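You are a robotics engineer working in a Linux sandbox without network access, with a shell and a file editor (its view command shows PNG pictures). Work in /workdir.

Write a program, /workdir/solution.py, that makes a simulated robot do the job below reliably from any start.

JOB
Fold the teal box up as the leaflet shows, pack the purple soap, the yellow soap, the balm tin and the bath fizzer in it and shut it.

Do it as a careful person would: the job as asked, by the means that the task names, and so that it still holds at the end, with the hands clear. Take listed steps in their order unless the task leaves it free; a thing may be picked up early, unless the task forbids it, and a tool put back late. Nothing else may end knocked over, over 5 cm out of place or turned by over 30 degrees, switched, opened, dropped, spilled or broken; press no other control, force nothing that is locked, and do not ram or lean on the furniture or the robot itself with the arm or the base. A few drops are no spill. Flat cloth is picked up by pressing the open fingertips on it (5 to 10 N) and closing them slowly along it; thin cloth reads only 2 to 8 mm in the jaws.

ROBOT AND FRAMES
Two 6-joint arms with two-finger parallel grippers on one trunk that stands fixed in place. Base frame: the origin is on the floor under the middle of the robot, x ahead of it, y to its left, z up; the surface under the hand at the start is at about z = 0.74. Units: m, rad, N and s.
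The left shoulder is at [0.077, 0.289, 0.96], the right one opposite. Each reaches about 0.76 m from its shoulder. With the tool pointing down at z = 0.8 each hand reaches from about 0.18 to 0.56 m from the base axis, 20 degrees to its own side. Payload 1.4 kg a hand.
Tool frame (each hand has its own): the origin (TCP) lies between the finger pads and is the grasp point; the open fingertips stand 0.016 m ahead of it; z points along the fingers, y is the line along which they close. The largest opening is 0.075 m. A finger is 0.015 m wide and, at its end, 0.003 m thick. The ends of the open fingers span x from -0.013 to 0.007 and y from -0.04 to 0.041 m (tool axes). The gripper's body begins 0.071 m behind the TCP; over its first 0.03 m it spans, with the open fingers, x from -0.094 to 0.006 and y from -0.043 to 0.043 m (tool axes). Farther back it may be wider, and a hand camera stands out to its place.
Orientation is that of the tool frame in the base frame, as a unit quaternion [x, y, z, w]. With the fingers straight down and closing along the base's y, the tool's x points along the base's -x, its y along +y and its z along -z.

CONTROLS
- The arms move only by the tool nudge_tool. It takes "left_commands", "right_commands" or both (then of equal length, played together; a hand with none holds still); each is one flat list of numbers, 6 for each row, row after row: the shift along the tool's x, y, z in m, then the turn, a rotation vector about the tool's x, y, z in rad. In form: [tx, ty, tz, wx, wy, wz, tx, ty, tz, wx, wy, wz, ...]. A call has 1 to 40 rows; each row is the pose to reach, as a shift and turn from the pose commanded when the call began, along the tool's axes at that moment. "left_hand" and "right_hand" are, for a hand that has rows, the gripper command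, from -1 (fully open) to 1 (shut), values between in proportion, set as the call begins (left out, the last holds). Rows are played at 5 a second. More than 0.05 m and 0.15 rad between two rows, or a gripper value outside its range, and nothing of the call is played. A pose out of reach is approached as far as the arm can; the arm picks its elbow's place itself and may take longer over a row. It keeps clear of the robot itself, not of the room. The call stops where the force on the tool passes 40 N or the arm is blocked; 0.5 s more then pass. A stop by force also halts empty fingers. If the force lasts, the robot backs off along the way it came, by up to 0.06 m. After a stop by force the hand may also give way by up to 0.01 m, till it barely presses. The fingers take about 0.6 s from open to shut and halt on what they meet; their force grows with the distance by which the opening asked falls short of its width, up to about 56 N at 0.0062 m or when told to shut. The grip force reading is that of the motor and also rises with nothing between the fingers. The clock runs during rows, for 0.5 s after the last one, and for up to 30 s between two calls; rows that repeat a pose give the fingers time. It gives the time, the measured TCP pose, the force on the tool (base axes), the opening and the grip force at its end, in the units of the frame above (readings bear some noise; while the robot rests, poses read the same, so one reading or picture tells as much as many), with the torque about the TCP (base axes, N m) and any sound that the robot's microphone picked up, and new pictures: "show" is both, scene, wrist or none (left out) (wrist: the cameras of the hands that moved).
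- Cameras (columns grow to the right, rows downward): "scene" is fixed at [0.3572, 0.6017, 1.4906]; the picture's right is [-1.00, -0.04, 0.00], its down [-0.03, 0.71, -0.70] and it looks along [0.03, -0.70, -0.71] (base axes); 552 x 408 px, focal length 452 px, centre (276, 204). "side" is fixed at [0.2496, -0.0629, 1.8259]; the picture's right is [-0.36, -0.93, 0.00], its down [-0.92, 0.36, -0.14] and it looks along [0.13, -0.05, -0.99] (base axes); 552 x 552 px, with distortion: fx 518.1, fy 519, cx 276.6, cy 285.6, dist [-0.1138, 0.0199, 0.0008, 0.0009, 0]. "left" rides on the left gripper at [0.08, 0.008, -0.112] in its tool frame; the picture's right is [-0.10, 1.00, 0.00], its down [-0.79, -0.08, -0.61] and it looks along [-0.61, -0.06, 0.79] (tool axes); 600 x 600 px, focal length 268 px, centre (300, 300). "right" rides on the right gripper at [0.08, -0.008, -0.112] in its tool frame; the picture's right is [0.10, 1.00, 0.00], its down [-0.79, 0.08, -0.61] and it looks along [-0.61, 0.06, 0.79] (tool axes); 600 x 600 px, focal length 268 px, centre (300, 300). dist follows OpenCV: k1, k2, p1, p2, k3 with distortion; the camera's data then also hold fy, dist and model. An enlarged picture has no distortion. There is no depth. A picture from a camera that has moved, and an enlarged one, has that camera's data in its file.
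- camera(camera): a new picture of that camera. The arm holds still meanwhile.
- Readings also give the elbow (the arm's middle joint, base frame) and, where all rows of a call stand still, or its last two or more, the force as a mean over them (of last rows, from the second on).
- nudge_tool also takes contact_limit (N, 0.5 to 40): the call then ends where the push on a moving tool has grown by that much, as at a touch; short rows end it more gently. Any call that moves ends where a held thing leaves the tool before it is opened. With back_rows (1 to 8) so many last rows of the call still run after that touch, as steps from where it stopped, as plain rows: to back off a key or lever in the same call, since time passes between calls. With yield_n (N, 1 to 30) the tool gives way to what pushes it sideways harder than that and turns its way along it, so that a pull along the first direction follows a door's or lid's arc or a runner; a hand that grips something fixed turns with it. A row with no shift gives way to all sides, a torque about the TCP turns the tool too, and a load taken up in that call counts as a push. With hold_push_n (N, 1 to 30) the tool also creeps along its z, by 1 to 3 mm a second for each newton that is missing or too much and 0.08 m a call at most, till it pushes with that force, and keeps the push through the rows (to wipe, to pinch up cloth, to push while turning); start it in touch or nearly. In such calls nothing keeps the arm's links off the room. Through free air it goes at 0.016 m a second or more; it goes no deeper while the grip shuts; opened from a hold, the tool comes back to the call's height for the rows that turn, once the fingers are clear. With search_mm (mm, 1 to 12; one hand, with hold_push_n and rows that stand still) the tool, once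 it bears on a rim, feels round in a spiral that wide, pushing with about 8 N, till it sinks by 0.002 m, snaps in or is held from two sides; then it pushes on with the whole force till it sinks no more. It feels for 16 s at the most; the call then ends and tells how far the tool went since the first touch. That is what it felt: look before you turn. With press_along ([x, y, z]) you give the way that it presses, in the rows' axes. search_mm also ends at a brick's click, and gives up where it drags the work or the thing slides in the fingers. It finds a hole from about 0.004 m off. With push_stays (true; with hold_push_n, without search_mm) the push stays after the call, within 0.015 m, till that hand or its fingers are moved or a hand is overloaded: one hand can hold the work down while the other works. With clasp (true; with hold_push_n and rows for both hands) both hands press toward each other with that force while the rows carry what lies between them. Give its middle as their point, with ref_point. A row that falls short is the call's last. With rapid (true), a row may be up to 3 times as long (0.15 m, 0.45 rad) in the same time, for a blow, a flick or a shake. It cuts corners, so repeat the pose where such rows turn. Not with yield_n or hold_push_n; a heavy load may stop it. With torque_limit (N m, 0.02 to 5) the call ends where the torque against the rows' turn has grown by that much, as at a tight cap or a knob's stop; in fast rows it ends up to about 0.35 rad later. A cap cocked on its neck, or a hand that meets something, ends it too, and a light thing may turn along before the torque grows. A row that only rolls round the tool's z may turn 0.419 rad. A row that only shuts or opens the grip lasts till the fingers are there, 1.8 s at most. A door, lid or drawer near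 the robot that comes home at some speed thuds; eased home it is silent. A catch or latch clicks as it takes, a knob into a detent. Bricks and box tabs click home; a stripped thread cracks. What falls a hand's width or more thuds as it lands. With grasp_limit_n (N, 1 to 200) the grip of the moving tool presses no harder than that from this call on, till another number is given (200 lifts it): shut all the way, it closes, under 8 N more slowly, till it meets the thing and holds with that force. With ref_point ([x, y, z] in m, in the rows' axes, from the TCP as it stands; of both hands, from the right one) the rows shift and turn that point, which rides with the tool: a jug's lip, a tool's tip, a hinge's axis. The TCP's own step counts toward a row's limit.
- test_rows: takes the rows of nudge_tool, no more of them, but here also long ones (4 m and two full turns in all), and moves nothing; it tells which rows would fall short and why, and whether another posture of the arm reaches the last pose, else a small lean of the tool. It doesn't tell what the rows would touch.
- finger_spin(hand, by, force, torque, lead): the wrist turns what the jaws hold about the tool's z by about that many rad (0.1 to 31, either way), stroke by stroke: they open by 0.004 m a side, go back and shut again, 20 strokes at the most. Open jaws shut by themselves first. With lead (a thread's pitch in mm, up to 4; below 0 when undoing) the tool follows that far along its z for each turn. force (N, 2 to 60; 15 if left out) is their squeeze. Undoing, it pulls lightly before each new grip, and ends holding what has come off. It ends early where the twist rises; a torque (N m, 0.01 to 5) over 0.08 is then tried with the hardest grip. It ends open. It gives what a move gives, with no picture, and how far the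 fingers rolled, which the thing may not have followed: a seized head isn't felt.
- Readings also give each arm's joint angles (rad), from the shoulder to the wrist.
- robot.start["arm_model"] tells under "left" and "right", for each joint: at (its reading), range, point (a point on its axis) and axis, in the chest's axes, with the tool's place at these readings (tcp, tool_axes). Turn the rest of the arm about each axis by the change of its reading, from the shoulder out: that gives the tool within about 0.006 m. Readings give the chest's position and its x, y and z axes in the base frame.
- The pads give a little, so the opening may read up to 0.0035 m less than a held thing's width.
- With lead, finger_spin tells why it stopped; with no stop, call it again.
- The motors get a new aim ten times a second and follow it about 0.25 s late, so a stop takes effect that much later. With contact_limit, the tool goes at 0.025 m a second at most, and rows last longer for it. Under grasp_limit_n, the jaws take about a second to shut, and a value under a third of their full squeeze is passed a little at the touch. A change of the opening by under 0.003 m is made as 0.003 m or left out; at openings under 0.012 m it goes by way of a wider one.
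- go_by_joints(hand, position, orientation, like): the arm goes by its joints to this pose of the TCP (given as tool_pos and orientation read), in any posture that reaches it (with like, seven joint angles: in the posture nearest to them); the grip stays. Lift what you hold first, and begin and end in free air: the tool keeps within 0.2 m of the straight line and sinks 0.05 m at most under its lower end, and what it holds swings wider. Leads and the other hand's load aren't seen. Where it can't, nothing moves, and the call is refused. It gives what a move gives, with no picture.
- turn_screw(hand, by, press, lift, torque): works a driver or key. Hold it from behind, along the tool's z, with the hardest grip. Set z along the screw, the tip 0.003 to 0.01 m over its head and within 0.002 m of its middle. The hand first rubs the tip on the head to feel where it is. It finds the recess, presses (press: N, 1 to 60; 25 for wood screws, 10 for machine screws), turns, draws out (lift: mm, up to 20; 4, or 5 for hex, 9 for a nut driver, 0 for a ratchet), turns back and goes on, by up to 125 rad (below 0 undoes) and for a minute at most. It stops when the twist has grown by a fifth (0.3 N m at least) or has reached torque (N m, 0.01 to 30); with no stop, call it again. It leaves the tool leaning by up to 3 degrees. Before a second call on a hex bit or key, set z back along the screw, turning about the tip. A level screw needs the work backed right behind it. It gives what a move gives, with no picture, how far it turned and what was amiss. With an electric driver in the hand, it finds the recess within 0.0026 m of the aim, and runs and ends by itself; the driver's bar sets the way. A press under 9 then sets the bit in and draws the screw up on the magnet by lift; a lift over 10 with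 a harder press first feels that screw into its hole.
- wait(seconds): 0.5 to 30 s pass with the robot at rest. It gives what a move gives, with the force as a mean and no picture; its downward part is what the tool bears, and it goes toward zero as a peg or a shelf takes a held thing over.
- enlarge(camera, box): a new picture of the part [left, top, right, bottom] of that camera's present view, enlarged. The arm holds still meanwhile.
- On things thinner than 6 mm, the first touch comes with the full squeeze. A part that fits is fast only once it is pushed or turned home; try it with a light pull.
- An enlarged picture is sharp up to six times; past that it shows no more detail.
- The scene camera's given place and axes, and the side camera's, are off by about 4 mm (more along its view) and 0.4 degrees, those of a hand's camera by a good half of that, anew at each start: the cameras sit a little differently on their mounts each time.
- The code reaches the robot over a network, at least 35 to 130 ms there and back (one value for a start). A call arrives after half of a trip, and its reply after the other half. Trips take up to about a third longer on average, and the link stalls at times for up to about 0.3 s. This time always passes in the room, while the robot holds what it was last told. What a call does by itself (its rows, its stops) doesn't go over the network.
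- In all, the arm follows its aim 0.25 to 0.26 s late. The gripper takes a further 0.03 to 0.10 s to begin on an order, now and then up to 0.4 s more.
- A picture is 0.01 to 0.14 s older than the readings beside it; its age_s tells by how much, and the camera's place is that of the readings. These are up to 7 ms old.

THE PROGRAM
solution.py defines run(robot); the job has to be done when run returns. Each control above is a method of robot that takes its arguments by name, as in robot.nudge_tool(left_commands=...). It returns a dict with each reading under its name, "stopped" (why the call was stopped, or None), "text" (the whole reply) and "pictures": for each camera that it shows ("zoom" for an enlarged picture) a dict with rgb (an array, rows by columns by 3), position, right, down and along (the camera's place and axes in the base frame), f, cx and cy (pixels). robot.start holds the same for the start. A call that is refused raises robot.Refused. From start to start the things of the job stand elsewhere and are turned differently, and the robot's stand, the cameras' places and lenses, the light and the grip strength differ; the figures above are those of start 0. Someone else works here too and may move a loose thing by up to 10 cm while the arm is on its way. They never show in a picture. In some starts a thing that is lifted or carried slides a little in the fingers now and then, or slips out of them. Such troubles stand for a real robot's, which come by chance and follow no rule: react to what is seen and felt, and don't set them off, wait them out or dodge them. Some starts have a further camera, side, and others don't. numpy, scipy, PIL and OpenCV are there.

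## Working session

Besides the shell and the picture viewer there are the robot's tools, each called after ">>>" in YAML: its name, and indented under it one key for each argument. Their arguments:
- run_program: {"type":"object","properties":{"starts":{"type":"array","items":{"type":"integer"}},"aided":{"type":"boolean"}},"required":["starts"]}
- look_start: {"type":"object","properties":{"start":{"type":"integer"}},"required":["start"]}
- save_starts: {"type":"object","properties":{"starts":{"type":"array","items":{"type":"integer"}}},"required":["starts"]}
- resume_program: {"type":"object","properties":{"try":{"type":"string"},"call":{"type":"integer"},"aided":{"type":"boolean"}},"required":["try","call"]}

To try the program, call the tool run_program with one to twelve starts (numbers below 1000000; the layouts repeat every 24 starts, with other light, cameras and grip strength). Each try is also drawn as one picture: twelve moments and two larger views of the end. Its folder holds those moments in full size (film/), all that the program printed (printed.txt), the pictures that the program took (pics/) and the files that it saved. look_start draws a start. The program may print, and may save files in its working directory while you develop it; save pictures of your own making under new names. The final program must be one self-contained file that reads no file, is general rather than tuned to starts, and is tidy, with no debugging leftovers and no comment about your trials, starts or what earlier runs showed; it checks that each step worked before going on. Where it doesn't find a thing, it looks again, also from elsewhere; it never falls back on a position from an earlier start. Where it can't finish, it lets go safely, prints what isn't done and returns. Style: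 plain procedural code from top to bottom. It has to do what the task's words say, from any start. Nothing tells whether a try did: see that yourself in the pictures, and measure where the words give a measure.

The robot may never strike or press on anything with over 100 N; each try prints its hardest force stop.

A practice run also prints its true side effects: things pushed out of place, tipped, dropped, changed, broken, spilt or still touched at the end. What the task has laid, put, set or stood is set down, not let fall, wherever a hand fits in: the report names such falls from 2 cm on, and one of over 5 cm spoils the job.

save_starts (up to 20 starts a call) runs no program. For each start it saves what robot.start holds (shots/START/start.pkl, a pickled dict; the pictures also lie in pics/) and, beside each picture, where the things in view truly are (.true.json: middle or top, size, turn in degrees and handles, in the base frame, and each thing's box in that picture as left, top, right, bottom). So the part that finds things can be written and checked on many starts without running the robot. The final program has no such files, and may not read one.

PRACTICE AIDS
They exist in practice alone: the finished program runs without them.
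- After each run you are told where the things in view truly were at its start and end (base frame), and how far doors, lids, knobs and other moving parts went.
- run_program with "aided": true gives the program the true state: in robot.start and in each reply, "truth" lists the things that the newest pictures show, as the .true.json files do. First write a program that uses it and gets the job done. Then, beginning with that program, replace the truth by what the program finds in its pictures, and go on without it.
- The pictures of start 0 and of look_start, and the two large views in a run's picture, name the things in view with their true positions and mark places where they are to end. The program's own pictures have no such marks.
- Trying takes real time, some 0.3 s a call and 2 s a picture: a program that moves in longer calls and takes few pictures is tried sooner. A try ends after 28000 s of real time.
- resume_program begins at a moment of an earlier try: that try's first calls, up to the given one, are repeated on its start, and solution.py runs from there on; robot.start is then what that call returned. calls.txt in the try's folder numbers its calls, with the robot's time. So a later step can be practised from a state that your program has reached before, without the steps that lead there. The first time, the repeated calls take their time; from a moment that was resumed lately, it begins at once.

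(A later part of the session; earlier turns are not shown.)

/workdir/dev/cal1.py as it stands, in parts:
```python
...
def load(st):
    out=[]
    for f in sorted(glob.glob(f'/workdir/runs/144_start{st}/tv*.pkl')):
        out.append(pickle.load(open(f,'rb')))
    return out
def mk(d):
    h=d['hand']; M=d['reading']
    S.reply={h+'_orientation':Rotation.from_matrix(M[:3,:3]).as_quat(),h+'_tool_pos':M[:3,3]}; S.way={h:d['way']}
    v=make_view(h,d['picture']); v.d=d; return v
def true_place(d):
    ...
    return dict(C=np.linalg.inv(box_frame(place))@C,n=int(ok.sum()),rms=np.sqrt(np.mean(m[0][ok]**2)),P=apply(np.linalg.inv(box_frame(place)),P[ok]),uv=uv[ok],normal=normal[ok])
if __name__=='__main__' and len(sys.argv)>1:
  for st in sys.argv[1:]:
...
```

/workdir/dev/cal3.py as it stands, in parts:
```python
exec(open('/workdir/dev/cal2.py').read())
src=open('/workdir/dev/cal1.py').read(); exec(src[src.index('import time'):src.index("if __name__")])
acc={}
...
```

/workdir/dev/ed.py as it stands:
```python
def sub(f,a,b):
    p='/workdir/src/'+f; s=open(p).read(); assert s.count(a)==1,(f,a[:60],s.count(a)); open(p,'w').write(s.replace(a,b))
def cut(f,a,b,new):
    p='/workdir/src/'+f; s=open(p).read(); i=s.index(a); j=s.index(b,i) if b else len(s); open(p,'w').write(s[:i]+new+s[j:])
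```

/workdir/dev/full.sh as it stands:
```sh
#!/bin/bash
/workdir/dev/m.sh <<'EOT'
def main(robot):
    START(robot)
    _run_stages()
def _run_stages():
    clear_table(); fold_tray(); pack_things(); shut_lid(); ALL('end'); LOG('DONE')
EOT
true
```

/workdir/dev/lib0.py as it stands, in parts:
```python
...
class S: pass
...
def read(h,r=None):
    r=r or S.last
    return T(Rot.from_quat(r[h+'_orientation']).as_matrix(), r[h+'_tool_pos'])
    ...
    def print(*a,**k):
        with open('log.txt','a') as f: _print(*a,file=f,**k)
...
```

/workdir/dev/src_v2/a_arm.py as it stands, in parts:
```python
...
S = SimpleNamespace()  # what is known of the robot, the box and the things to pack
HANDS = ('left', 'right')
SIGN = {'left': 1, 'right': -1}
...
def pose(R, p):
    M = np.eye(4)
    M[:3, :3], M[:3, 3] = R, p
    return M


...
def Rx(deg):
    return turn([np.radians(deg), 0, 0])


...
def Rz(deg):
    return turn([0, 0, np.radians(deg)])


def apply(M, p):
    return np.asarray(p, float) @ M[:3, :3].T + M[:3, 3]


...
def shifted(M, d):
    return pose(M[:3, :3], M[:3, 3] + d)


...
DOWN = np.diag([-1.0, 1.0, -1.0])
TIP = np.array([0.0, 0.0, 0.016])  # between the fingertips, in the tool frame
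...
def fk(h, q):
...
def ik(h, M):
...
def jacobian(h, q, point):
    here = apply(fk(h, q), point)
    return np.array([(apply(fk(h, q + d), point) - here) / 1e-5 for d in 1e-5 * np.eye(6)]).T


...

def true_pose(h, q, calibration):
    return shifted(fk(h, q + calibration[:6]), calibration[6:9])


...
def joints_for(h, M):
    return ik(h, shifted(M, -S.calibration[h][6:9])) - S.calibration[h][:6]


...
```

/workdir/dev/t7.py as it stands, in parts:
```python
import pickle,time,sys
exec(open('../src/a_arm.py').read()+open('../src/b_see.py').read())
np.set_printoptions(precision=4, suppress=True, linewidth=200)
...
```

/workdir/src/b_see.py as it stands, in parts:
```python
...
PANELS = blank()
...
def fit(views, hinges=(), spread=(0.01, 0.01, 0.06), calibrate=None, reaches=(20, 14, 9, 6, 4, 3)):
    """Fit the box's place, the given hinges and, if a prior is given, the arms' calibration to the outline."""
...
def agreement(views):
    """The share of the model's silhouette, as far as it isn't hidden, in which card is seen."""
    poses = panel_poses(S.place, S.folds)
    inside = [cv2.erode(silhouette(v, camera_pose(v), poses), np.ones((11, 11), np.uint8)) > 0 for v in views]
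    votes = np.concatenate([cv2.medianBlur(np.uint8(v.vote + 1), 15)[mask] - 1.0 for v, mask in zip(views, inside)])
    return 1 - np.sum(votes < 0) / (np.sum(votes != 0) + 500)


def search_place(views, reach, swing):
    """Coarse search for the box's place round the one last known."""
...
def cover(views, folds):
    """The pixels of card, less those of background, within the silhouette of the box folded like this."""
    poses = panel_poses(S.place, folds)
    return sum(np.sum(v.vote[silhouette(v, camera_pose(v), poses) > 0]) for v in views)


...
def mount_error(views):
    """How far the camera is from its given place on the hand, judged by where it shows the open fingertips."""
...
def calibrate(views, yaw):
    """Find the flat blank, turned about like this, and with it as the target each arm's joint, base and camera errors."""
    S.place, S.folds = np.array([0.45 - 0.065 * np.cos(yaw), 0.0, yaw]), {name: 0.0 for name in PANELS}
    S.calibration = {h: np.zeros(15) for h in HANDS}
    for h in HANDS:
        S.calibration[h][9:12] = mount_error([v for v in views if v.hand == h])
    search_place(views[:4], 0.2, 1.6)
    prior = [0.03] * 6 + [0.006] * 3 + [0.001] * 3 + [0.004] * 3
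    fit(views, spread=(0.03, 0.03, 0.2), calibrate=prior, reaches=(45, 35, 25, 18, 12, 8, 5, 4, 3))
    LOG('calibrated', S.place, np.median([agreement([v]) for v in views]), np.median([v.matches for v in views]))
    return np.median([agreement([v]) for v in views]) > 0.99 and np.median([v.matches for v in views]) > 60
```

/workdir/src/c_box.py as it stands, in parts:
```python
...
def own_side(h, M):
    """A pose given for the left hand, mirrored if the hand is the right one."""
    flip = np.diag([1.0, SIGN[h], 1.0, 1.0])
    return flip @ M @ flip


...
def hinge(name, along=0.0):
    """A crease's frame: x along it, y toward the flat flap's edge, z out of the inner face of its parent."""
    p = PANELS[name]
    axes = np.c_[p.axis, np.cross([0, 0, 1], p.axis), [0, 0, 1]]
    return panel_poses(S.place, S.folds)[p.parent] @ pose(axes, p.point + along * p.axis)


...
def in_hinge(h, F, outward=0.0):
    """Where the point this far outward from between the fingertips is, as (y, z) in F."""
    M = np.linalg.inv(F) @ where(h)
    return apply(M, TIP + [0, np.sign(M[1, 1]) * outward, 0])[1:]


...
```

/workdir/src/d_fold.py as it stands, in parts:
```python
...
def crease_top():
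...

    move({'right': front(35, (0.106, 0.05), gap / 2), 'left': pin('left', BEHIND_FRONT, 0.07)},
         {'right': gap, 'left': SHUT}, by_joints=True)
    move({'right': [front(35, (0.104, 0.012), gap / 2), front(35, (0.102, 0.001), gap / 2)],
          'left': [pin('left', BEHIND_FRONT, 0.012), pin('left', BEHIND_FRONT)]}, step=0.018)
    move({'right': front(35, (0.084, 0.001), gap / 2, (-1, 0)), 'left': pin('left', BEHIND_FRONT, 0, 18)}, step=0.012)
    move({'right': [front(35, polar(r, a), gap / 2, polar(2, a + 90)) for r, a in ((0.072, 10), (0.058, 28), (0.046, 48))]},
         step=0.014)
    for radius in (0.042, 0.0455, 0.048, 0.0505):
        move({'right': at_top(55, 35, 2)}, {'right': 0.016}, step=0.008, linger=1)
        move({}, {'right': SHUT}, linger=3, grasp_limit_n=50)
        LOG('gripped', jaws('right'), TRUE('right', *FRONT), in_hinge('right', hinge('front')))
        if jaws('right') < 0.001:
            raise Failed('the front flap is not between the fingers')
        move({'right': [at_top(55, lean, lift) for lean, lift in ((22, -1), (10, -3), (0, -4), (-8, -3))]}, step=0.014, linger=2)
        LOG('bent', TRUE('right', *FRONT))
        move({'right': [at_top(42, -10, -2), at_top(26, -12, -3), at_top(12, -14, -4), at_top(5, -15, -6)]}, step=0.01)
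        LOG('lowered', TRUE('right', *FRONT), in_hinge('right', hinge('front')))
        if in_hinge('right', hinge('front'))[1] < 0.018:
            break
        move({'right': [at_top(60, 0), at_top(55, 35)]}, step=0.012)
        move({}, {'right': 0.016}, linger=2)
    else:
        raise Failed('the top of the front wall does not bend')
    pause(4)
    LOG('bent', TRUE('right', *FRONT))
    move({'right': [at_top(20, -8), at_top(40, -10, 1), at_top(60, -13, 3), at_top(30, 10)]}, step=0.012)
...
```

```bash
cd /workdir && python3 - <<'E'
exec(open('/workdir/dev/ed.py').read())
sub('a_arm.py',"""def true_pose(h, q, calibration):
    return shifted(fk(h, q + calibration[:6]), calibration[6:9])
""","""# The joints' errors turn the hand, but hardly move the TCP while the arm stands straight ahead.
AHEAD = {h: jacobian(h, ik(h, pose(DOWN, [0.35, 0.3 * s, 0.9])), [0, 0, 0]) for h, s in SIGN.items()}


def base_shift(h, calibration):
    return calibration[6:9] - AHEAD[h] @ calibration[:6]


def true_pose(h, q, calibration):
    return shifted(fk(h, q + calibration[:6]), base_shift(h, calibration))
""")
sub('a_arm.py',"shifted(M, -S.calibration[h][6:9])","shifted(M, -base_shift(h, S.calibration[h]))")
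sub('b_see.py',"prior = [0.03] * 6 + [0.006] * 3 +","prior = [0.012, 0.006, 0.006, 0.07, 0.035, 0.06] + [0.0015] * 3 +")
E
cat > /tmp/b.py <<'E'
src=open('/workdir/dev/cal1.py').read(); exec(src[:src.index("if __name__")])
cs=pickle.load(open('/tmp/cs.pkl','rb'))
STS=[71,72,74,76,78,79]
W=[pose(R,p) for R in (DOWN,Rx(-35)@DOWN,Rz(-90)@DOWN) for p in ((0.3,0.2,0.76),(0.45,0.2,0.76),(0.38,0.0,0.76))]
for st in map(int,sys.argv[1:]):
    D=load(st); k=STS.index(st)
    sets=[[d for d in D if d['tag']==t][i:i+16] for t,i in [('a',0),('b',0),('c',0)]+([('a',16),('a',32)] if st==71 else [])]
    for ds in sets:
        S.balance={}; V=[mk(d) for d in ds]; ok=calibrate(V,0)
        out=[]
        for i,h in enumerate(HANDS):
            c=cs[2*k+i][1]; e=[]
            for M in W:
                q=ik(h,own_side(h,M)); e.append(apply(true_pose(h,q,S.calibration[h]),TIP)-apply(shifted(fk(h,q+c[:6]),c[6:9]),TIP))
            out+=[(1000*np.mean(e,0)).round(1),(1000*np.std(e,0)).round(1)]
        print(st,ds[0]['tag'],ok,np.median([v.matches for v in V]),((S.place-true_place(ds[15])[0])*1000).round(1),*out)
E
(python3 /tmp/b.py 71 72 74 > /tmp/o1 2>&1 & python3 /tmp/b.py 76 78 79 > /tmp/o2 2>&1; wait; cat /tmp/o1 /tmp/o2)
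```

```text
71 a False 41.0 [ 0.2 -1.2 61.5] [-6.2 -0.2  0.1] [3.2 2.4 0.6] [-3.4 -0.4  0.5] [2.7 2.  0.6]
71 b True 162.0 [ 1.9 -0.6 -5.5] [ 2.  -1.6  0.1] [0.3 0.4 0.3] [ 0.8 -0.6 -1. ] [0.1 0.1 0.3]
71 c True 153.5 [ 1.7 -0.8 -4.3] [ 1.6 -1.4 -0.8] [0.3 0.2 0.3] [ 0.7 -0.6 -0.9] [0.1 0.1 0.3]
71 a True 128.0 [ 2.5 -0.9  3. ] [ 2.4 -1.3 -0.7] [0.2 0.4 0.3] [-0.5 -0.9 -0.1] [0.3 0.2 0.8]
71 a True 138.0 [ 1.8 -0.8  0.1] [ 1.7 -1.2 -0.7] [0.2 0.3 0.3] [ 0.5 -1.  -0.5] [0.1 0.1 0.4]
72 a True 157.5 [ 1.  -0.6  0.1] [ 0.1 -1.1 -0.7] [0.1 0.2 0.1] [ 0.9 -0.2  0.5] [0.1 0.1 0. ]
72 b True 162.5 [ 1.1 -0.6 -5.5] [ 0.  -1.3 -0.5] [0.2 0.1 0.2] [ 0.5 -0.2 -0.2] [0.2 0.2 0.1]
72 c True 160.5 [ 1.3 -0.2 -7.5] [ 0.  -1.  -0.9] [0.1 0.1 0.2] [ 0.7 -0.2  0.1] [0.3 0.2 0.1]
74 a True 162.0 [ 0.4  0.6 -1.6] [-0.1  0.5 -0.3] [0.2 0.2 0.1] [-0.5  0.7 -0.7] [0.1 0.2 0.2]
74 b True 167.5 [0.6 0.9 4.5] [ 0.3 -0.2  0.1] [0.3 0.2 0.3] [-1.1  0.7 -0.6] [0.1 0.1 0.5]
74 c True 166.0 [1.3 0.3 4.7] [ 0.1  0.1 -0.5] [0.2 0.2 0.2] [-0.8  0.7 -0.5] [0.1 0.1 0.3]
76 a True 168.5 [ 1.1 -0.8  0.6] [ 0.3 -1.3 -0.3] [0.2 0.2 0.1] [ 1.  -0.1  0.2] [0.5 0.2 0.2]
76 b True 161.0 [ 1.2 -0.5 10.5] [ 0.8 -1.3  0.1] [0.2 0.1 0.1] [ 0.8 -0.2 -0.4] [0.4 0.2 0.2]
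76 c True 159.0 [ 1.7 -0.4 -3.1] [ 0.4 -1.2 -0.3] [0.2 0.2 0.1] [ 1.3 -0.   0.1] [0.4 0.2 0.3]
78 a True 171.0 [ 1.1  0.1 -0.9] [ 0.7 -0.6 -0.6] [0.2 0.2 0.1] [0.4 1.  0.1] [0.1 0.1 0. ]
78 b True 160.0 [ 0.8  0.6 -1.9] [ 1.  -0.6  0.2] [0.2 0.2 0.1] [ 0.1  0.7 -0.3] [0.1 0.1 0.2]
78 c True 157.0 [ 0.7 -0.1 -9.7] [ 0.3 -0.3 -0.8] [0.2 0.4 0.2] [0.4 1.  0.4] [0.2 0.2 0.1]
79 a True 150.0 [ 1.5 -0.3 -1.7] [ 0.8 -0.7 -0.4] [0.3 0.2 0.1] [1.4 0.4 1. ] [0.1 0.1 0.1]
79 b True 163.0 [1.4 0.4 6.2] [ 1.4 -0.8 -0.5] [0.2 0.2 0.1] [ 0.8  0.4 -0.3] [0.1 0.2 0.1]
79 c True 159.0 [ 1.5  0.4 -3.9] [ 0.7 -0.7 -1.1] [0.3 0.2 0.2] [1.4 0.6 0.5] [0.2 0.1 0.3]
```

```bash
cd /workdir && cat > /tmp/b.py <<'E'
src=open('/workdir/dev/cal1.py').read(); exec(src[:src.index("if __name__")])
cs=pickle.load(open('/tmp/cs.pkl','rb'))
STS=[71,72,74,76,78,79]
prior = [0.012, 0.006, 0.006, 0.07, 0.035, 0.06] + [0.0015] * 3 + [0.001] * 3 + [0.004] * 3
def init(views,c0):
    S.place, S.folds = np.array([0.45 - 0.065, 0.0, 0]), {name: 0.0 for name in PANELS}
    S.calibration = {h: c0[h].copy() for h in HANDS}
    for v in views: v.error=np.zeros(6)
    for h in HANDS: S.calibration[h][9:12] = mount_error([v for v in views if v.hand == h])
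def good(views): return np.median([agreement([v]) for v in views]) > 0.99 and min(np.median([v.matches for v in views[i::2]]) for i in (0,1)) > 90
def A(views):
    search_place(views[:4], 0.2, 1.6)
    fit(views, spread=(0.03, 0.03, 0.2), calibrate=prior, reaches=(45, 35, 25, 18, 12, 8, 5, 4, 3))
def B(views):
    search_place(views[:4], 0.2, 1.6)
    fit(views, spread=(0.03, 0.03, 0.2), calibrate=prior, reaches=(70,60,50,45,40, 35,30, 25, 18, 12, 8, 5, 4, 3))
def C(views):
    search_place(views[:4], 0.2, 1.6)
    for _ in range(2):
        for h,j in product(HANDS,(3,5,4)):
            own=[v for v in views if v.hand==h]
            def sc(a):
                S.calibration[h][j]=a; return cover(own,S.folds)
            S.calibration[h][j]=max(np.arange(-0.16,0.17,0.04),key=sc)
        search_place(views, 0.024, 0.12)
    fit(views, spread=(0.03, 0.03, 0.2), calibrate=prior, reaches=(35, 25, 18, 12, 8, 5, 4, 3))
def Dd(views):
    search_place(views, 0.2, 1.6)
    fit(views, spread=(0.03, 0.03, 0.2), calibrate=prior, reaches=(70,60,50,45,40, 35,30, 25, 18, 12, 8, 5, 4, 3))
rng=np.random.default_rng(0)
for st in map(int,sys.argv[1:]):
    D=load(st); k=STS.index(st); S.balance={}; V=[mk(d) for d in D[:16]]
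    for trial in range(5):
        c0={h:np.zeros(15) for h in HANDS}
        if trial:
            for i,h in enumerate(HANDS):
                e=rng.normal(size=3)*[1,0.5,1]; c0[h][3:6]=cs[2*k+i][1][3:6]+e/np.linalg.norm(e)*np.radians(9)
        out=[]
        for f in (A,B,C,Dd):
            t=time.time(); init(V,c0); f(V); out+=[int(good(V)),'%.0fs'%(time.time()-t)]
        print(st,trial,*out,flush=True)
E
(python3 /tmp/b.py 71 72 74 > /tmp/o1 2>&1 & python3 /tmp/b.py 76 78 79 > /tmp/o2 2>&1; wait; cat /tmp/o1 /tmp/o2)
```

```text
71 0 0 2s 1 2s 1 3s 1 6s
71 1 1 2s 1 2s 1 3s 1 5s
71 2 0 2s 1 2s 1 3s 1 6s
71 3 1 2s 1 2s 1 3s 1 6s
71 4 0 2s 1 2s 1 3s 1 6s
72 0 1 2s 1 2s 1 3s 1 6s
72 1 1 2s 1 2s 1 3s 1 6s
72 2 1 2s 1 2s 1 3s 1 6s
72 3 1 2s 1 2s 1 3s 1 6s
72 4 0 2s 1 2s 1 3s 1 6s
74 0 1 2s 1 2s 1 3s 1 5s
74 1 1 2s 1 2s 1 3s 1 5s
74 2 1 2s 1 2s 1 3s 1 5s
74 3 1 2s 1 2s 1 3s 1 6s
74 4 1 2s 1 2s 1 3s 1 6s
76 0 1 2s 1 2s 1 3s 1 6s
76 1 1 2s 1 2s 1 3s 1 5s
76 2 1 2s 1 2s 1 3s 1 6s
76 3 0 2s 1 2s 1 3s 1 6s
76 4 0 2s 1 3s 1 3s 1 6s
78 0 1 2s 1 3s 1 3s 1 6s
78 1 1 2s 1 2s 1 3s 1 6s
78 2 1 2s 1 2s 1 3s 1 6s
78 3 1 2s 1 2s 1 3s 1 6s
78 4 1 2s 1 2s 1 3s 1 6s
79 0 1 2s 1 2s 1 3s 1 6s
79 1 1 2s 1 2s 1 3s 1 5s
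79 2 1 2s 1 2s 1 3s 1 5s
79 3 1 2s 1 2s 1 3s 1 6s
79 4 1 2s 1 2s 1 3s 1 6s
```

```bash
cd /workdir && python3 - <<'E'
exec(open('/workdir/dev/ed.py').read())
sub('b_see.py',"reaches=(45, 35, 25, 18, 12, 8, 5, 4, 3))","reaches=(70, 60, 50, 45, 40, 35, 30, 25, 18, 12, 8, 5, 4, 3))")
sub('b_see.py',"    return np.median([agreement([v]) for v in views]) > 0.99 and np.median([v.matches for v in views]) > 60",
"""    matches = min(np.median([v.matches for v in views if v.hand == h]) for h in HANDS)
    return np.median([agreement([v]) for v in views]) > 0.99 and matches > 70""")
E
for d in runs/140_start* runs/141_start*; do echo "# $d"; awk '/checkpoint crease_front/{p=1;next} /checkpoint crease_top/{p=0} p' $d/log.txt | grep "gripped.*fw=\|lowered\| top \|FAILED" | cut -c1-130 | sed 's/lbe.*rs=[0-9.]*//'; done
```

```text
# runs/140_start36
# runs/140_start37
461 gripped 0.002 fw=49.9 wt=3.3 iw=1.9 [0.0252 0.0356]
468 lowered fw=-0.0 wt=98.5 iw=6.2 [0.0401 0.0042]
483 top fw=16.2 iw=1.1 lbe=81.0 lfe=81.6 ls=79.2 rfe=88.8 wt=56.3 [[0.374, -0.059, 0.742], -1.0, 0]
# runs/140_start38
478 gripped 0.002 fw=50.8 wt=3.0 iw=1.1 [0.0248 0.034 ]
485 lowered fw=1.1 wt=99.2 iw=4.1 [0.0413 0.0029]
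500 top fw=17.9 iw=1.0 lbe=85.5 lfe=84.4 ls=79.2 rfe=88.8 wt=56.1 [[0.363, -0.057, 0.742], 1.0, 0]
# runs/140_start39
404 gripped 0.002 fw=52.7 wt=2.0 iw=0.3 [0.0243 0.0354]
411 lowered fw=-0.0 wt=98.3 iw=6.4 [0.0408 0.0031]
426 top fw=16.6 iw=0.8 lbe=85.2 lfe=85.1 ls=79.0 rfe=88.6 wt=56.1 [[0.373, -0.061, 0.742], 1.0, 0]
# runs/140_start40
432 gripped 0.002 fw=49.2 wt=4.0 iw=1.8 [0.0255 0.033 ]
439 lowered fw=0.8 wt=99.9 iw=4.0 [0.0415 0.0023]
454 top fw=17.0 iw=0.8 lbe=84.9 lfe=84.2 ls=79.2 rfe=89.4 wt=56.7 [[0.371, -0.055, 0.742], 0.0, 0]
# runs/140_start41
412 gripped 0.002 fw=50.5 wt=3.3 iw=1.2 [0.0248 0.035 ]
419 lowered fw=-0.0 wt=98.6 iw=6.0 [0.0405 0.0028]
435 top fw=16.2 iw=1.0 lbe=85.4 lfe=85.0 ls=79.1 rfe=89.3 wt=56.3 [[0.379, -0.057, 0.742], 1.0, 0]
# runs/140_start42
430 gripped 0.002 fw=49.2 wt=5.4 iw=1.1 [0.0228 0.0272]
437 lowered fw=80.4 wt=17.9 iw=1.0 [0.0088 0.036 ]
448 gripped 0.002 fw=56.1 wt=-0.5 iw=-2.0 [0.0224 0.0331]
455 lowered fw=18.4 wt=75.8 iw=10.3 [0.0399 0.0126]
471 top fw=28.1 iw=1.3 lbe=84.8 lfe=87.3 ls=78.7 rfe=85.9 wt=44.5 [[0.374, -0.06, 0.742], 0.0, 0]
# runs/140_start43
395 gripped 0.002 fw=51.2 wt=2.7 iw=1.0 [0.0235 0.0343]
402 lowered fw=-0.0 wt=99.2 iw=5.1 [0.0401 0.0024]
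417 top fw=16.5 iw=1.0 lbe=82.5 lfe=85.3 ls=78.7 rfe=87.6 wt=56.5 [[0.376, -0.056, 0.742], 1.0, 0]
# runs/140_start44
427 gripped 0.002 fw=51.0 wt=3.0 iw=1.0 [0.0249 0.0336]
434 lowered fw=-0.0 wt=99.3 iw=5.7 [0.0408 0.0011]
449 top fw=17.3 iw=0.6 lbe=85.7 lfe=84.7 ls=78.6 rfe=89.7 wt=56.2 [[0.38, -0.058, 0.742], 0.0, 0]
# runs/140_start45
400 gripped 0.002 fw=50.2 wt=3.1 iw=1.5 [0.025  0.0358]
407 lowered fw=-0.0 wt=97.1 iw=7.4 [0.0399 0.0042]
422 top fw=16.4 iw=0.9 lbe=83.9 lfe=85.2 ls=78.6 rfe=90.5 wt=55.4 [[0.372, -0.062, 0.742], -1.0, 0]
# runs/140_start46
556 gripped 0.002 fw=51.5 wt=3.2 iw=0.8 [0.0239 0.0342]
564 lowered fw=7.4 wt=93.1 iw=3.6 [0.041  0.0054]
579 top fw=23.3 iw=1.1 lbe=84.9 lfe=86.0 ls=78.5 rfe=85.7 wt=53.0 [[0.388, -0.054, 0.742], 2.0, 0]
# runs/140_start47
# runs/141_start36
449 gripped 0.002 fw=50.1 wt=3.0 iw=1.7 [0.0262 0.0335]
456 lowered fw=-0.0 wt=92.8 iw=11.4 [0.0403 0.003 ]
471 top fw=16.4 iw=1.4 lbe=85.4 lfe=82.7 ls=79.4 rfe=90.5 wt=52.9 [[0.376, -0.061, 0.742], 1.0, 0]
# runs/141_start47
432 gripped 0.002 fw=53.0 wt=1.8 iw=0.4 [0.026  0.0352]
438 lowered fw=-0.0 wt=97.6 iw=6.9 [ 0.0414 -0.0002]
453 top fw=17.1 iw=0.8 lbe=86.6 lfe=85.1 ls=79.0 rfe=87.7 wt=55.4 [[0.382, -0.043, 0.742], 3.0, 0]
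# runs/141_start71
496 gripped 0.002 fw=52.7 wt=1.9 iw=0.5 [0.0258 0.0331]
503 lowered fw=16.1 wt=83.7 iw=4.5 [0.0404 0.0084]
518 top fw=26.3 iw=1.2 lbe=86.5 lfe=84.7 ls=78.7 rfe=88.3 wt=47.3 [[0.388, -0.047, 0.742], 3.0, 0]
# runs/141_start72
434 gripped 0.002 fw=52.6 wt=2.2 iw=0.4 [0.0249 0.0339]
441 lowered fw=-0.0 wt=98.4 iw=5.9 [0.0408 0.0005]
456 top fw=17.2 iw=0.6 lbe=86.0 lfe=86.2 ls=79.0 rfe=87.9 wt=55.2 [[0.373, -0.06, 0.742], 1.0, 0]
# runs/141_start73
397 gripped 0.002 fw=52.8 wt=2.0 iw=0.5 [0.0251 0.0344]
404 lowered fw=-0.0 wt=91.0 iw=12.8 [0.0403 0.0014]
419 top fw=16.9 iw=1.5 lbe=87.0 lfe=86.5 ls=78.3 rfe=88.7 wt=52.0 [[0.381, -0.058, 0.742], 2.0, 0]
# runs/141_start74
487 gripped 0.002 fw=52.8 wt=1.8 iw=0.4 [0.0246 0.0341]
494 lowered fw=9.1 wt=91.0 iw=4.5 [0.0424 0.0059]
510 top fw=25.1 iw=0.8 lbe=85.5 lfe=81.8 ls=79.8 rfe=87.3 wt=51.7 [[0.384, -0.05, 0.742], 3.0, 0]
# runs/141_start75
420 gripped 0.002 fw=51.5 wt=2.6 iw=1.2 [0.0247 0.0342]
428 lowered fw=-0.0 wt=95.3 iw=8.8 [0.0395 0.0017]
443 top fw=16.9 iw=1.2 lbe=85.6 lfe=83.8 ls=79.3 rfe=87.9 wt=54.4 [[0.374, -0.06, 0.742], 0.0, 0]
# runs/141_start76
447 gripped 0.002 fw=52.3 wt=2.4 iw=0.5 [0.0253 0.0353]
454 lowered fw=2.9 wt=21.3 iw=80.0 [0.0444 0.0024]
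469 top fw=19.5 iw=45.0 lbe=85.8 lfe=84.7 ls=78.8 rfe=93.8 wt=9.1 [[0.375, -0.068, 0.742], -1.0, 0]
# runs/141_start77
516 gripped 0.002 fw=53.5 wt=1.3 iw=0.5 [0.025 0.032]
523 lowered fw=7.9 wt=91.9 iw=4.9 [0.0425 0.005 ]
538 top fw=24.5 iw=0.7 lbe=85.4 lfe=85.1 ls=82.7 rfe=91.1 wt=52.3 [[0.372, -0.046, 0.742], -1.0, 0]
# runs/141_start78
441 gripped 0.002 fw=52.8 wt=2.0 iw=0.3 [0.0243 0.0334]
448 lowered fw=-0.0 wt=93.6 iw=10.5 [0.0391 0.0019]
462 top fw=17.3 iw=1.4 lbe=85.4 lfe=83.7 ls=79.2 rfe=94.4 wt=53.3 [[0.367, -0.068, 0.742], -2.0, 0]
# runs/141_start79
429 gripped 0.002 fw=53.0 wt=1.9 iw=0.3 [0.025  0.0354]
436 lowered fw=-0.0 wt=73.0 iw=30.8 [0.0419 0.0032]
451 top fw=17.1 iw=14.6 lbe=86.7 lfe=85.4 ls=78.9 rfe=88.7 wt=40.8 [[0.377, -0.059, 0.742], 1.0, 0]
# runs/141_start80
414 gripped 0.002 fw=51.1 wt=2.8 iw=1.2 [0.0259 0.0329]
422 lowered fw=-0.0 wt=94.6 iw=9.1 [0.0403 0.002 ]
436 top fw=16.9 iw=1.4 lbe=85.9 lfe=83.4 ls=79.2 rfe=91.7 wt=53.7 [[0.372, -0.064, 0.742], 0.0, 0]
```

```bash
cd /workdir && python3 - <<'E'
exec(open('/workdir/dev/ed.py').read())
sub('d_fold.py',"(0.042, 0.0455, 0.048, 0.0505)","(0.0415, 0.044, 0.0465, 0.049)")
sub('d_fold.py',"if in_hinge('right', hinge('front'))[1] < 0.018:","if in_hinge('right', hinge('front'))[1] < 0.012:")
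E
sed -i '/^_mv = make_view/,$d' dev/harness.py; dev/full.sh; df -h /workdir | tail -1
```

```text
/dev/vda        252G   15G   67G  18% /
```

>>> run_program:
  starts: [71,72,73,74,75,76,77,78,79,80,81,82]
  aided: true

```text
start 71: the program ran to its end; ended at 973 s after 711 calls; force stops 0; side effects: none; picture: runs/145_start71/film.png
truly, at the start (base frame, m): teal box middle [0.401, 0.146, 0.741], turned -91.0 degrees; purple soap middle [0.282, 0.376, 0.751], turned 52.0 degrees; teal box inside top [0.402, 0.146, 0.743], turned -91.0 degrees; yellow soap middle [0.435, -0.123, 0.751], turned 0.0 degrees; balm tin middle [0.382, 0.371, 0.75], turned -11.0 degrees; bath fizzer middle [0.299, -0.161, 0.752], turned -36.0 degrees; teal box left front ear middle [0.302, 0.261, 0.741], turned to -0.0 degrees (shut 90.0, open 0.0); teal box left side middle [0.402, 0.26, 0.741], turned to 0.0 degrees (shut 90.0, open 0.0); teal box right front ear middle [0.299, 0.035, 0.741], turned to -0.0 degrees (shut 90.0, open 0.0); teal box front wall middle [0.302, 0.148, 0.741], turned to -0.0 degrees (shut 90.0, open 0.0); teal box wall top middle [0.278, 0.148, 0.741], turned to -0.0 degrees (shut 90.0, open 0.0); teal box inner wall middle [0.253, 0.148, 0.741], turned to 0.0 degrees (shut 90.0, open 0.0); teal box left back ear middle [0.5, 0.258, 0.741], turned to 0.0 degrees (shut 90.0, open 0.0); teal box right side middle [0.399, 0.033, 0.741], turned to 0.0 degrees (shut 90.0, open 0.0); teal box back wall middle [0.499, 0.145, 0.741], turned to -0.0 degrees (shut 90.0, open 0.0); teal box right back ear middle [0.497, 0.032, 0.741], turned to 0.0 degrees (shut 90.0, open 0.0)
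truly, at the end (base frame, m): teal box middle [0.377, -0.092, 0.741], turned -1.0 degrees; teal box inside top [0.377, -0.09, 0.743], turned -1.0 degrees; yellow soap middle [0.405, -0.112, 0.754], turned -1.0 degrees; balm tin middle [0.338, -0.052, 0.753], turned 13.0 degrees; bath fizzer middle [0.334, -0.107, 0.755], turned -58.0 degrees; teal box wall top middle [0.376, -0.165, 0.785], turned to 88.8 degrees (shut 90.0, open 0.0); teal box left front ear middle [0.311, -0.164, 0.763], turned to 89.5 degrees (shut 90.0, open 0.0); teal box left lid wing middle [0.293, -0.086, 0.768], turned to 100.0 degrees (shut 90.0, open 0.0); teal box lid middle [0.377, -0.085, 0.784], turned to 93.4 degrees (shut 90.0, open 0.0); teal box left side middle [0.285, -0.09, 0.763], turned to 89.2 degrees (shut 90.0, open 0.0); teal box lid flap middle [0.376, -0.157, 0.766], turned to 86.1 degrees (shut 90.0, open 0.0); teal box inner wall middle [0.376, -0.161, 0.764], turned to 90.3 degrees (shut 90.0, open 0.0); teal box front wall middle [0.375, -0.169, 0.763], turned to 89.3 degrees (shut 90.0, open 0.0); teal box left back ear middle [0.311, -0.017, 0.763], turned to 89.3 degrees (shut 90.0, open 0.0); teal box right front ear middle [0.44, -0.166, 0.763], turned to 89.5 degrees (shut 90.0, open 0.0); teal box back wall middle [0.379, -0.014, 0.763], turned to 87.2 degrees (shut 90.0, open 0.0)
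truly, parts that move: teal box left front ear turns from 90 (shut) to 0 (open) degrees: -0 at the start, -3.4 to 148.8 on the way, 89.5 at the end; teal box left side turns from 90 (shut) to 0 (open) degrees: 0 at the start, 0 to 136 on the way, 89.2 at the end; teal box right front ear turns from 90 (shut) to 0 (open) degrees: -0 at the start, -2.4 to 150.4 on the way, 89.5 at the end; teal box front wall turns from 90 (shut) to 0 (open) degrees: -0 at the start, -0 to 92.1 on the way, 89.3 at the end; teal box wall top turns from 90 (shut) to 0 (open) degrees: -0 at the start, -0 to 98.7 on the way, 88.8 at the end; teal box inner wall turns from 90 (shut) to 0 (open) degrees: 0 at the start, 0 to 109.6 on the way, 90.3 at the end; teal box left back ear turns from 90 (shut) to 0 (open) degrees: 0 at the start, -3.4 to 147.8 on the way, 89.3 at the end; teal box right side turns from 90 (shut) to 0 (open) degrees: 0 at the start, -0.1 to 135.5 on the way, 89.2 at the end

start 72: the program ran to its end; ended at 1028 s after 715 calls; force stops 0; side effects: none; picture: runs/145_start72/film.png
truly, at the start (base frame, m): teal box middle [0.394, 0.01, 0.741], turned -111.0 degrees; purple soap middle [0.426, 0.179, 0.751], turned 137.0 degrees; teal box inside top [0.396, 0.009, 0.743], turned -111.0 degrees; yellow soap middle [0.253, -0.265, 0.751], turned -175.0 degrees; balm tin middle [0.245, 0.231, 0.75], turned 130.0 degrees; bath fizzer middle [0.486, -0.266, 0.752], turned 159.0 degrees; teal box right side middle [0.354, -0.096, 0.741], turned to 0.0 degrees (shut 90.0, open 0.0); teal box right back ear middle [0.445, -0.13, 0.741], turned to 0.0 degrees (shut 90.0, open 0.0); teal box right front ear middle [0.26, -0.06, 0.741], turned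 to -0.0 degrees (shut 90.0, open 0.0); teal box left front ear middle [0.34, 0.151, 0.741], turned to -0.0 degrees (shut 90.0, open 0.0); teal box wall top middle [0.279, 0.054, 0.741], turned to -0.0 degrees (shut 90.0, open 0.0); teal box right lid wing middle [0.538, -0.156, 0.741], turned to 0.0 degrees (shut 90.0, open 0.0); teal box inner wall middle [0.256, 0.062, 0.741], turned to 0.0 degrees (shut 90.0, open 0.0); teal box front wall middle [0.302, 0.045, 0.741], turned to -0.0 degrees (shut 90.0, open 0.0); teal box back wall middle [0.486, -0.025, 0.741], turned to -0.0 degrees (shut 90.0, open 0.0); teal box left side middle [0.434, 0.116, 0.741], turned to 0.0 degrees (shut 90.0, open 0.0)
truly, at the end (base frame, m): teal box middle [0.376, -0.071, 0.741], turned 0.0 degrees; purple soap middle [0.413, -0.03, 0.754], turned 178.0 degrees; teal box inside top [0.376, -0.069, 0.743], turned 0.0 degrees; balm tin middle [0.336, -0.031, 0.753], turned -165.0 degrees; bath fizzer middle [0.333, -0.088, 0.755], turned -105.0 degrees; teal box wall top middle [0.375, -0.145, 0.785], turned to 90.4 degrees (shut 90.0, open 0.0); teal box left front ear middle [0.311, -0.144, 0.763], turned to 89.5 degrees (shut 90.0, open 0.0); teal box left lid wing middle [0.291, -0.066, 0.767], turned to 99.0 degrees (shut 90.0, open 0.0); teal box lid middle [0.376, -0.064, 0.783], turned to 93.3 degrees (shut 90.0, open 0.0); teal box left side middle [0.284, -0.07, 0.763], turned to 89.3 degrees (shut 90.0, open 0.0); teal box lid flap middle [0.375, -0.136, 0.765], turned to 86.3 degrees (shut 90.0, open 0.0); teal box inner wall middle [0.375, -0.141, 0.763], turned to 88.7 degrees (shut 90.0, open 0.0); teal box front wall middle [0.375, -0.148, 0.763], turned to 89.3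 degrees (shut 90.0, open 0.0); teal box left back ear middle [0.309, 0.003, 0.763], turned to 89.3 degrees (shut 90.0, open 0.0); teal box right front ear middle [0.44, -0.145, 0.763], turned to 89.5 degrees (shut 90.0, open 0.0); teal box back wall middle [0.376, 0.006, 0.763], turned to 87.5 degrees (shut 90.0, open 0.0)
truly, parts that move: teal box right side turns from 90 (shut) to 0 (open) degrees: 0 at the start, 0 to 135.5 on the way, 89.2 at the end; teal box right back ear turns from 90 (shut) to 0 (open) degrees: 0 at the start, -2.4 to 147.8 on the way, 89.5 at the end; teal box right front ear turns from 90 (shut) to 0 (open) degrees: -0 at the start, -2.4 to 150.7 on the way, 89.5 at the end; teal box left front ear turns from 90 (shut) to 0 (open) degrees: -0 at the start, -5.3 to 148.4 on the way, 89.5 at the end; teal box wall top turns from 90 (shut) to 0 (open) degrees: -0 at the start, -0 to 100.3 on the way, 90.4 at the end; teal box right lid wing turns from 90 (shut) to 0 (open) degrees: 0 at the start, 0 to 164.1 on the way, 96.2 at the end; teal box inner wall turns from 90 (shut) to 0 (open) degrees: 0 at the start, 0 to 110 on the way, 88.7 at the end; teal box front wall turns from 90 (shut) to 0 (open) degrees: -0 at the start, -0 to 90 on the way, 89.3 at the end

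start 73: the program ran to its end; ended at 955 s after 679 calls; force stops 0; side effects: none; picture: runs/145_start73/film.png
truly, at the start (base frame, m): teal box middle [0.417, 0.082, 0.741], turned -86.0 degrees; purple soap middle [0.517, 0.274, 0.751], turned 9.0 degrees; teal box inside top [0.418, 0.082, 0.743], turned -86.0 degrees; yellow soap middle [0.409, -0.383, 0.751], turned 153.0 degrees; balm tin middle [0.338, 0.294, 0.75], turned -80.0 degrees; bath fizzer middle [0.62, -0.145, 0.752], turned -24.0 degrees; teal box left front ear middle [0.309, 0.188, 0.741], turned to -0.0 degrees (shut 90.0, open 0.0); teal box left side middle [0.409, 0.194, 0.741], turned to 0.0 degrees (shut 90.0, open 0.0)
truly, at the end (base frame, m): teal box middle [0.374, -0.076, 0.741], turned -1.0 degrees; purple soap middle [0.412, -0.035, 0.754], turned -1.0 degrees; teal box inside top [0.374, -0.074, 0.743], turned -1.0 degrees; yellow soap middle [0.332, -0.093, 0.754], turned 179.0 degrees; balm tin middle [0.333, -0.036, 0.753], turned -79.0 degrees; bath fizzer middle [0.412, -0.096, 0.755], turned -36.0 degrees; teal box wall top middle [0.373, -0.149, 0.785], turned to 90.4 degrees (shut 90.0, open 0.0); teal box left front ear middle [0.308, -0.148, 0.763], turned to 89.5 degrees (shut 90.0, open 0.0); teal box left lid wing middle [0.289, -0.07, 0.768], turned to 99.2 degrees (shut 90.0, open 0.0); teal box lid middle [0.374, -0.069, 0.784], turned to 93.3 degrees (shut 90.0, open 0.0); teal box left side middle [0.282, -0.074, 0.763], turned to 89.3 degrees (shut 90.0, open 0.0); teal box lid flap middle [0.373, -0.141, 0.766], turned to 86.2 degrees (shut 90.0, open 0.0); teal box inner wall middle [0.373, -0.145, 0.763], turned to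 88.7 degrees (shut 90.0, open 0.0); teal box front wall middle [0.373, -0.153, 0.763], turned to 89.3 degrees (shut 90.0, open 0.0); teal box left back ear middle [0.307, -0.001, 0.763], turned to 89.3 degrees (shut 90.0, open 0.0); teal box right front ear middle [0.437, -0.15, 0.763], turned to 89.5 degrees (shut 90.0, open 0.0)
truly, parts that move: teal box left front ear turns from 90 (shut) to 0 (open) degrees: -0 at the start, -4.8 to 146.8 on the way, 89.5 at the end; teal box left side turns from 90 (shut) to 0 (open) degrees: 0 at the start, 0 to 136.7 on the way, 89.3 at the end; teal box wall top turns from 90 (shut) to 0 (open) degrees: -0 at the start, -0 to 98.2 on the way, 90.4 at the end; teal box front wall turns from 90 (shut) to 0 (open) degrees: -0 at the start, -0 to 91.4 on the way, 89.3 at the end; teal box inner wall turns from 90 (shut) to 0 (open) degrees: 0 at the start, 0 to 102.5 on the way, 88.7 at the end; teal box right front ear turns from 90 (shut) to 0 (open) degrees: -0 at the start, -2.1 to 152.7 on the way, 89.5 at the end; teal box right side turns from 90 (shut) to 0 (open) degrees: 0 at the start, 0 to 135.4 on the way, 89.3 at the end; teal box left back ear turns from 90 (shut) to 0 (open) degrees: 0 at the start, -4.8 to 148.4 on the way, 89.3 at the end

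start 74: the program ran to its end; ended at 1005 s after 724 calls; force stops 0; side effects: none; picture: runs/145_start74/film.png
truly, at the start (base frame, m): teal box middle [0.337, 0.037, 0.741], turned -92.0 degrees; purple soap middle [0.291, 0.367, 0.751], turned -171.0 degrees; teal box inside top [0.339, 0.037, 0.743], turned -92.0 degrees; yellow soap middle [0.244, -0.247, 0.751], turned -47.0 degrees; balm tin middle [0.493, 0.247, 0.75], turned -131.0 degrees; bath fizzer middle [0.365, -0.213, 0.752], turned -140.0 degrees; teal box right front ear middle [0.234, -0.073, 0.741], turned to -0.0 degrees (shut 90.0, open 0.0); teal box right side middle [0.334, -0.076, 0.741], turned to 0.0 degrees (shut 90.0, open 0.0); teal box left side middle [0.34, 0.15, 0.741], turned to 0.0 degrees (shut 90.0, open 0.0); teal box left front ear middle [0.24, 0.153, 0.741], turned to -0.0 degrees (shut 90.0, open 0.0); teal box front wall middle [0.239, 0.04, 0.741], turned to -0.0 degrees (shut 90.0, open 0.0); teal box wall top middle [0.214, 0.041, 0.741], turned to -0.0 degrees (shut 90.0, open 0.0); teal box inner wall middle [0.19, 0.041, 0.741], turned to 0.0 degrees (shut 90.0, open 0.0); teal box left back ear middle [0.438, 0.147, 0.741], turned to 0.0 degrees (shut 90.0, open 0.0); teal box right back ear middle [0.431, -0.078, 0.741], turned to 0.0 degrees (shut 90.0, open 0.0); teal box back wall middle [0.435, 0.034, 0.741], turned to -0.0 degrees (shut 90.0, open 0.0)
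truly, at the end (base frame, m): teal box middle [0.376, -0.073, 0.741], turned 0.0 degrees; purple soap middle [0.416, -0.032, 0.754], turned 178.0 degrees; teal box inside top [0.376, -0.071, 0.743], turned 0.0 degrees; yellow soap middle [0.336, -0.089, 0.754], turned 0.0 degrees; balm tin middle [0.336, -0.034, 0.753], turned -119.0 degrees; bath fizzer middle [0.409, -0.091, 0.755], turned -147.0 degrees; teal box wall top middle [0.376, -0.146, 0.784], turned to 91.0 degrees (shut 90.0, open 0.0); teal box left front ear middle [0.311, -0.146, 0.763], turned to 89.5 degrees (shut 90.0, open 0.0); teal box left lid wing middle [0.292, -0.068, 0.767], turned to 99.5 degrees (shut 90.0, open 0.0); teal box lid middle [0.376, -0.066, 0.783], turned to 93.8 degrees (shut 90.0, open 0.0); teal box left side middle [0.284, -0.072, 0.763], turned to 89.3 degrees (shut 90.0, open 0.0); teal box lid flap middle [0.376, -0.138, 0.765], turned to 85.7 degrees (shut 90.0, open 0.0); teal box inner wall middle [0.376, -0.143, 0.763], turned to 88.1 degrees (shut 90.0, open 0.0); teal box front wall middle [0.376, -0.15, 0.763], turned to 89.3 degrees (shut 90.0, open 0.0); teal box left back ear middle [0.309, 0.001, 0.763], turned to 89.3 degrees (shut 90.0, open 0.0); teal box right front ear middle [0.44, -0.147, 0.763], turned to 89.5 degrees (shut 90.0, open 0.0)
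truly, parts that move: teal box right front ear turns from 90 (shut) to 0 (open) degrees: -0 at the start, -2.2 to 151.5 on the way, 89.5 at the end; teal box right side turns from 90 (shut) to 0 (open) degrees: 0 at the start, 0 to 135.4 on the way, 89.6 at the end; teal box left side turns from 90 (shut) to 0 (open) degrees: 0 at the start, 0 to 136.6 on the way, 89.3 at the end; teal box left front ear turns from 90 (shut) to 0 (open) degrees: -0 at the start, -4.7 to 145.7 on the way, 89.5 at the end; teal box front wall turns from 90 (shut) to 0 (open) degrees: -0 at the start, -0 to 90.7 on the way, 89.3 at the end; teal box wall top turns from 90 (shut) to 0 (open) degrees: -0 at the start, -0 to 98.9 on the way, 91 at the end; teal box inner wall turns from 90 (shut) to 0 (open) degrees: 0 at the start, 0 to 108.8 on the way, 88.1 at the end; teal box left back ear turns from 90 (shut) to 0 (open) degrees: 0 at the start, -4.7 to 144.1 on the way, 89.3 at the end

start 75: the program ran to its end; ended at 923 s after 670 calls; force stops 0; side effects: none; picture: runs/145_start75/film.png
truly, at the start (base frame, m): teal box middle [0.385, 0.051, 0.741], turned -48.0 degrees; purple soap middle [0.44, 0.322, 0.751], turned -97.0 degrees; teal box inside top [0.386, 0.052, 0.743], turned -48.0 degrees; yellow soap middle [0.382, -0.248, 0.751], turned 100.0 degrees; balm tin middle [0.271, 0.351, 0.75], turned -93.0 degrees; bath fizzer middle [0.502, -0.255, 0.752], turned -157.0 degrees; teal box left back ear middle [0.381, 0.2, 0.741], turned to 0.0 degrees (shut 90.0, open 0.0); teal box left side middle [0.309, 0.135, 0.741], turned to 0.0 degrees (shut 90.0, open 0.0); teal box inner wall middle [0.275, -0.048, 0.741], turned to 0.0 degrees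 (shut 90.0, open 0.0); teal box wall top middle [0.293, -0.032, 0.741], turned to -0.0 degrees (shut 90.0, open 0.0); teal box front wall middle [0.312, -0.015, 0.741], turned to -0.0 degrees (shut 90.0, open 0.0); teal box left lid wing middle [0.459, 0.258, 0.741], turned to 0.0 degrees (shut 90.0, open 0.0); teal box right front ear middle [0.386, -0.1, 0.741], turned to -0.0 degrees (shut 90.0, open 0.0); teal box back wall middle [0.458, 0.117, 0.741], turned to -0.0 degrees (shut 90.0, open 0.0); teal box left front ear middle [0.234, 0.067, 0.741], turned to -0.0 degrees (shut 90.0, open 0.0); teal box lid middle [0.527, 0.179, 0.741], turned to 0.0 degrees (shut 90.0, open 0.0)
truly, at the end (base frame, m): teal box middle [0.374, -0.071, 0.741], turned 1.0 degrees; purple soap middle [0.409, -0.038, 0.754], turned 180.0 degrees; teal box inside top [0.374, -0.069, 0.743], turned 1.0 degrees; yellow soap middle [0.41, -0.091, 0.754], turned 1.0 degrees; balm tin middle [0.334, -0.038, 0.753], turned -119.0 degrees; bath fizzer middle [0.337, -0.093, 0.755], turned 131.0 degrees; teal box wall top middle [0.375, -0.144, 0.784], turned to 92.4 degrees (shut 90.0, open 0.0); teal box left front ear middle [0.311, -0.145, 0.763], turned to 89.5 degrees (shut 90.0, open 0.0); teal box left lid wing middle [0.29, -0.068, 0.768], turned to 100.8 degrees (shut 90.0, open 0.0); teal box lid middle [0.374, -0.064, 0.784], turned to 93.3 degrees (shut 90.0, open 0.0); teal box lid flap middle [0.375, -0.136, 0.766], turned to 86.2 degrees (shut 90.0, open 0.0); teal box left side middle [0.283, -0.072, 0.763], turned to 89.4 degrees (shut 90.0, open 0.0); teal box inner wall middle [0.375, -0.14, 0.763], turned to 86.7 degrees (shut 90.0, open 0.0); teal box front wall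 middle [0.376, -0.148, 0.763], turned to 89.3 degrees (shut 90.0, open 0.0); teal box left back ear middle [0.306, 0.002, 0.763], turned to 89.3 degrees (shut 90.0, open 0.0); teal box back wall middle [0.373, 0.007, 0.763], turned to 87.1 degrees (shut 90.0, open 0.0)
truly, parts that move: teal box left back ear turns from 90 (shut) to 0 (open) degrees: 0 at the start, -3.7 to 148.1 on the way, 89.3 at the end; teal box left side turns from 90 (shut) to 0 (open) degrees: 0 at the start, 0 to 136.2 on the way, 89.4 at the end; teal box inner wall turns from 90 (shut) to 0 (open) degrees: 0 at the start, 0 to 109.1 on the way, 86.7 at the end; teal box wall top turns from 90 (shut) to 0 (open) degrees: -0 at the start, -0 to 98.6 on the way, 92.4 at the end; teal box front wall turns from 90 (shut) to 0 (open) degrees: -0 at the start, -0 to 90.9 on the way, 89.3 at the end; teal box left lid wing turns from 90 (shut) to 0 (open) degrees: 0 at the start, 0 to 172 on the way, 100.8 at the end; teal box right front ear turns from 90 (shut) to 0 (open) degrees: -0 at the start, -3.9 to 150.6 on the way, 89.5 at the end; teal box back wall turns from 90 (shut) to 0 (open) degrees: -0 at the start, -1.1 to 90.6 on the way, 87.1 at the end

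start 76: the program ran to its end; ended at 944 s after 685 calls; force stops 0; side effects: none; picture: runs/145_start76/film.png
truly, at the start (base frame, m): teal box middle [0.456, -0.064, 0.741], turned -102.0 degrees; purple soap middle [0.367, 0.288, 0.751], turned 32.0 degrees; teal box inside top [0.458, -0.064, 0.743], turned -102.0 degrees; yellow soap middle [0.516, -0.263, 0.751], turned -139.0 degrees; balm tin middle [0.615, 0.089, 0.75], turned 100.0 degrees; bath fizzer middle [0.488, -0.423, 0.752], turned 87.0 degrees; teal box left front ear middle [0.383, 0.068, 0.741], turned to -0.0 degrees (shut 90.0, open 0.0); teal box inner wall middle [0.312, -0.032, 0.741], turned to 0.0 degrees (shut 90.0, open 0.0); teal box wall top middle [0.336, -0.037, 0.741], turned to -0.0 degrees (shut 90.0, open 0.0); teal box front wall middle [0.36, -0.042, 0.741], turned to -0.0 degrees (shut 90.0, open 0.0); teal box left side middle [0.481, 0.047, 0.741], turned to 0.0 degrees (shut 90.0, open 0.0); teal box right front ear middle [0.334, -0.152, 0.741], turned to -0.0 degrees (shut 90.0, open 0.0); teal box right side middle [0.432, -0.174, 0.741], turned to 0.0 degrees (shut 90.0, open 0.0); teal box left back ear middle [0.576, 0.026, 0.741], turned to 0.0 degrees (shut 90.0, open 0.0); teal box right back ear middle [0.527, -0.195, 0.741], turned to 0.0 degrees (shut 90.0, open 0.0); teal box back wall middle [0.552, -0.085, 0.741], turned to -0.0 degrees (shut 90.0, open 0.0)
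truly, at the end (base frame, m): teal box middle [0.377, -0.074, 0.741], turned -2.0 degrees; purple soap middle [0.414, -0.034, 0.754], turned -3.0 degrees; teal box inside top [0.377, -0.072, 0.743], turned -2.0 degrees; yellow soap middle [0.413, -0.093, 0.754], turned 178.0 degrees; balm tin middle [0.339, -0.033, 0.753], turned 123.0 degrees; bath fizzer middle [0.335, -0.09, 0.755], turned -170.0 degrees; teal box wall top middle [0.375, -0.147, 0.785], turned to 89.1 degrees (shut 90.0, open 0.0); teal box left front ear middle [0.31, -0.145, 0.763], turned to 89.5 degrees (shut 90.0, open 0.0); teal box left lid wing middle [0.293, -0.067, 0.767], turned to 100.0 degrees (shut 90.0, open 0.0); teal box lid middle [0.377, -0.067, 0.783], turned to 93.6 degrees (shut 90.0, open 0.0); teal box left side middle [0.285, -0.071, 0.763], turned to 89.3 degrees (shut 90.0, open 0.0); teal box lid flap middle [0.375, -0.139, 0.764], turned to 86.0 degrees (shut 90.0, open 0.0); teal box inner wall middle [0.375, -0.143, 0.763], turned to 90.0 degrees (shut 90.0, open 0.0); teal box front wall middle [0.375, -0.15, 0.763], turned to 89.3 degrees (shut 90.0, open 0.0); teal box right front ear middle [0.439, -0.149, 0.763], turned to 89.5 degrees (shut 90.0, open 0.0); teal box left back ear middle [0.312, 0.002, 0.763], turned to 89.4 degrees (shut 90.0, open 0.0)
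truly, parts that move: teal box left front ear turns from 90 (shut) to 0 (open) degrees: -0 at the start, -3.5 to 147.3 on the way, 89.5 at the end; teal box inner wall turns from 90 (shut) to 0 (open) degrees: 0 at the start, 0 to 108.9 on the way, 90 at the end; teal box wall top turns from 90 (shut) to 0 (open) degrees: -0 at the start, -0 to 100 on the way, 89.1 at the end; teal box front wall turns from 90 (shut) to 0 (open) degrees: -0 at the start, -0 to 89.9 on the way, 89.3 at the end; teal box left side turns from 90 (shut) to 0 (open) degrees: 0 at the start, 0 to 136 on the way, 89.3 at the end; teal box right front ear turns from 90 (shut) to 0 (open) degrees: -0 at the start, -2.9 to 154.2 on the way, 89.5 at the end; teal box right side turns from 90 (shut) to 0 (open) degrees: 0 at the start, 0 to 135.8 on the way, 89.3 at the end; teal box left back ear turns from 90 (shut) to 0 (open) degrees: 0 at the start, -3.4 to 146.9 on the way, 89.4 at the end

start 77: the program ran to its end; ended at 1011 s after 727 calls; force stops 1, the hardest at 40 N; side effects: none; picture: runs/145_start77/film.png
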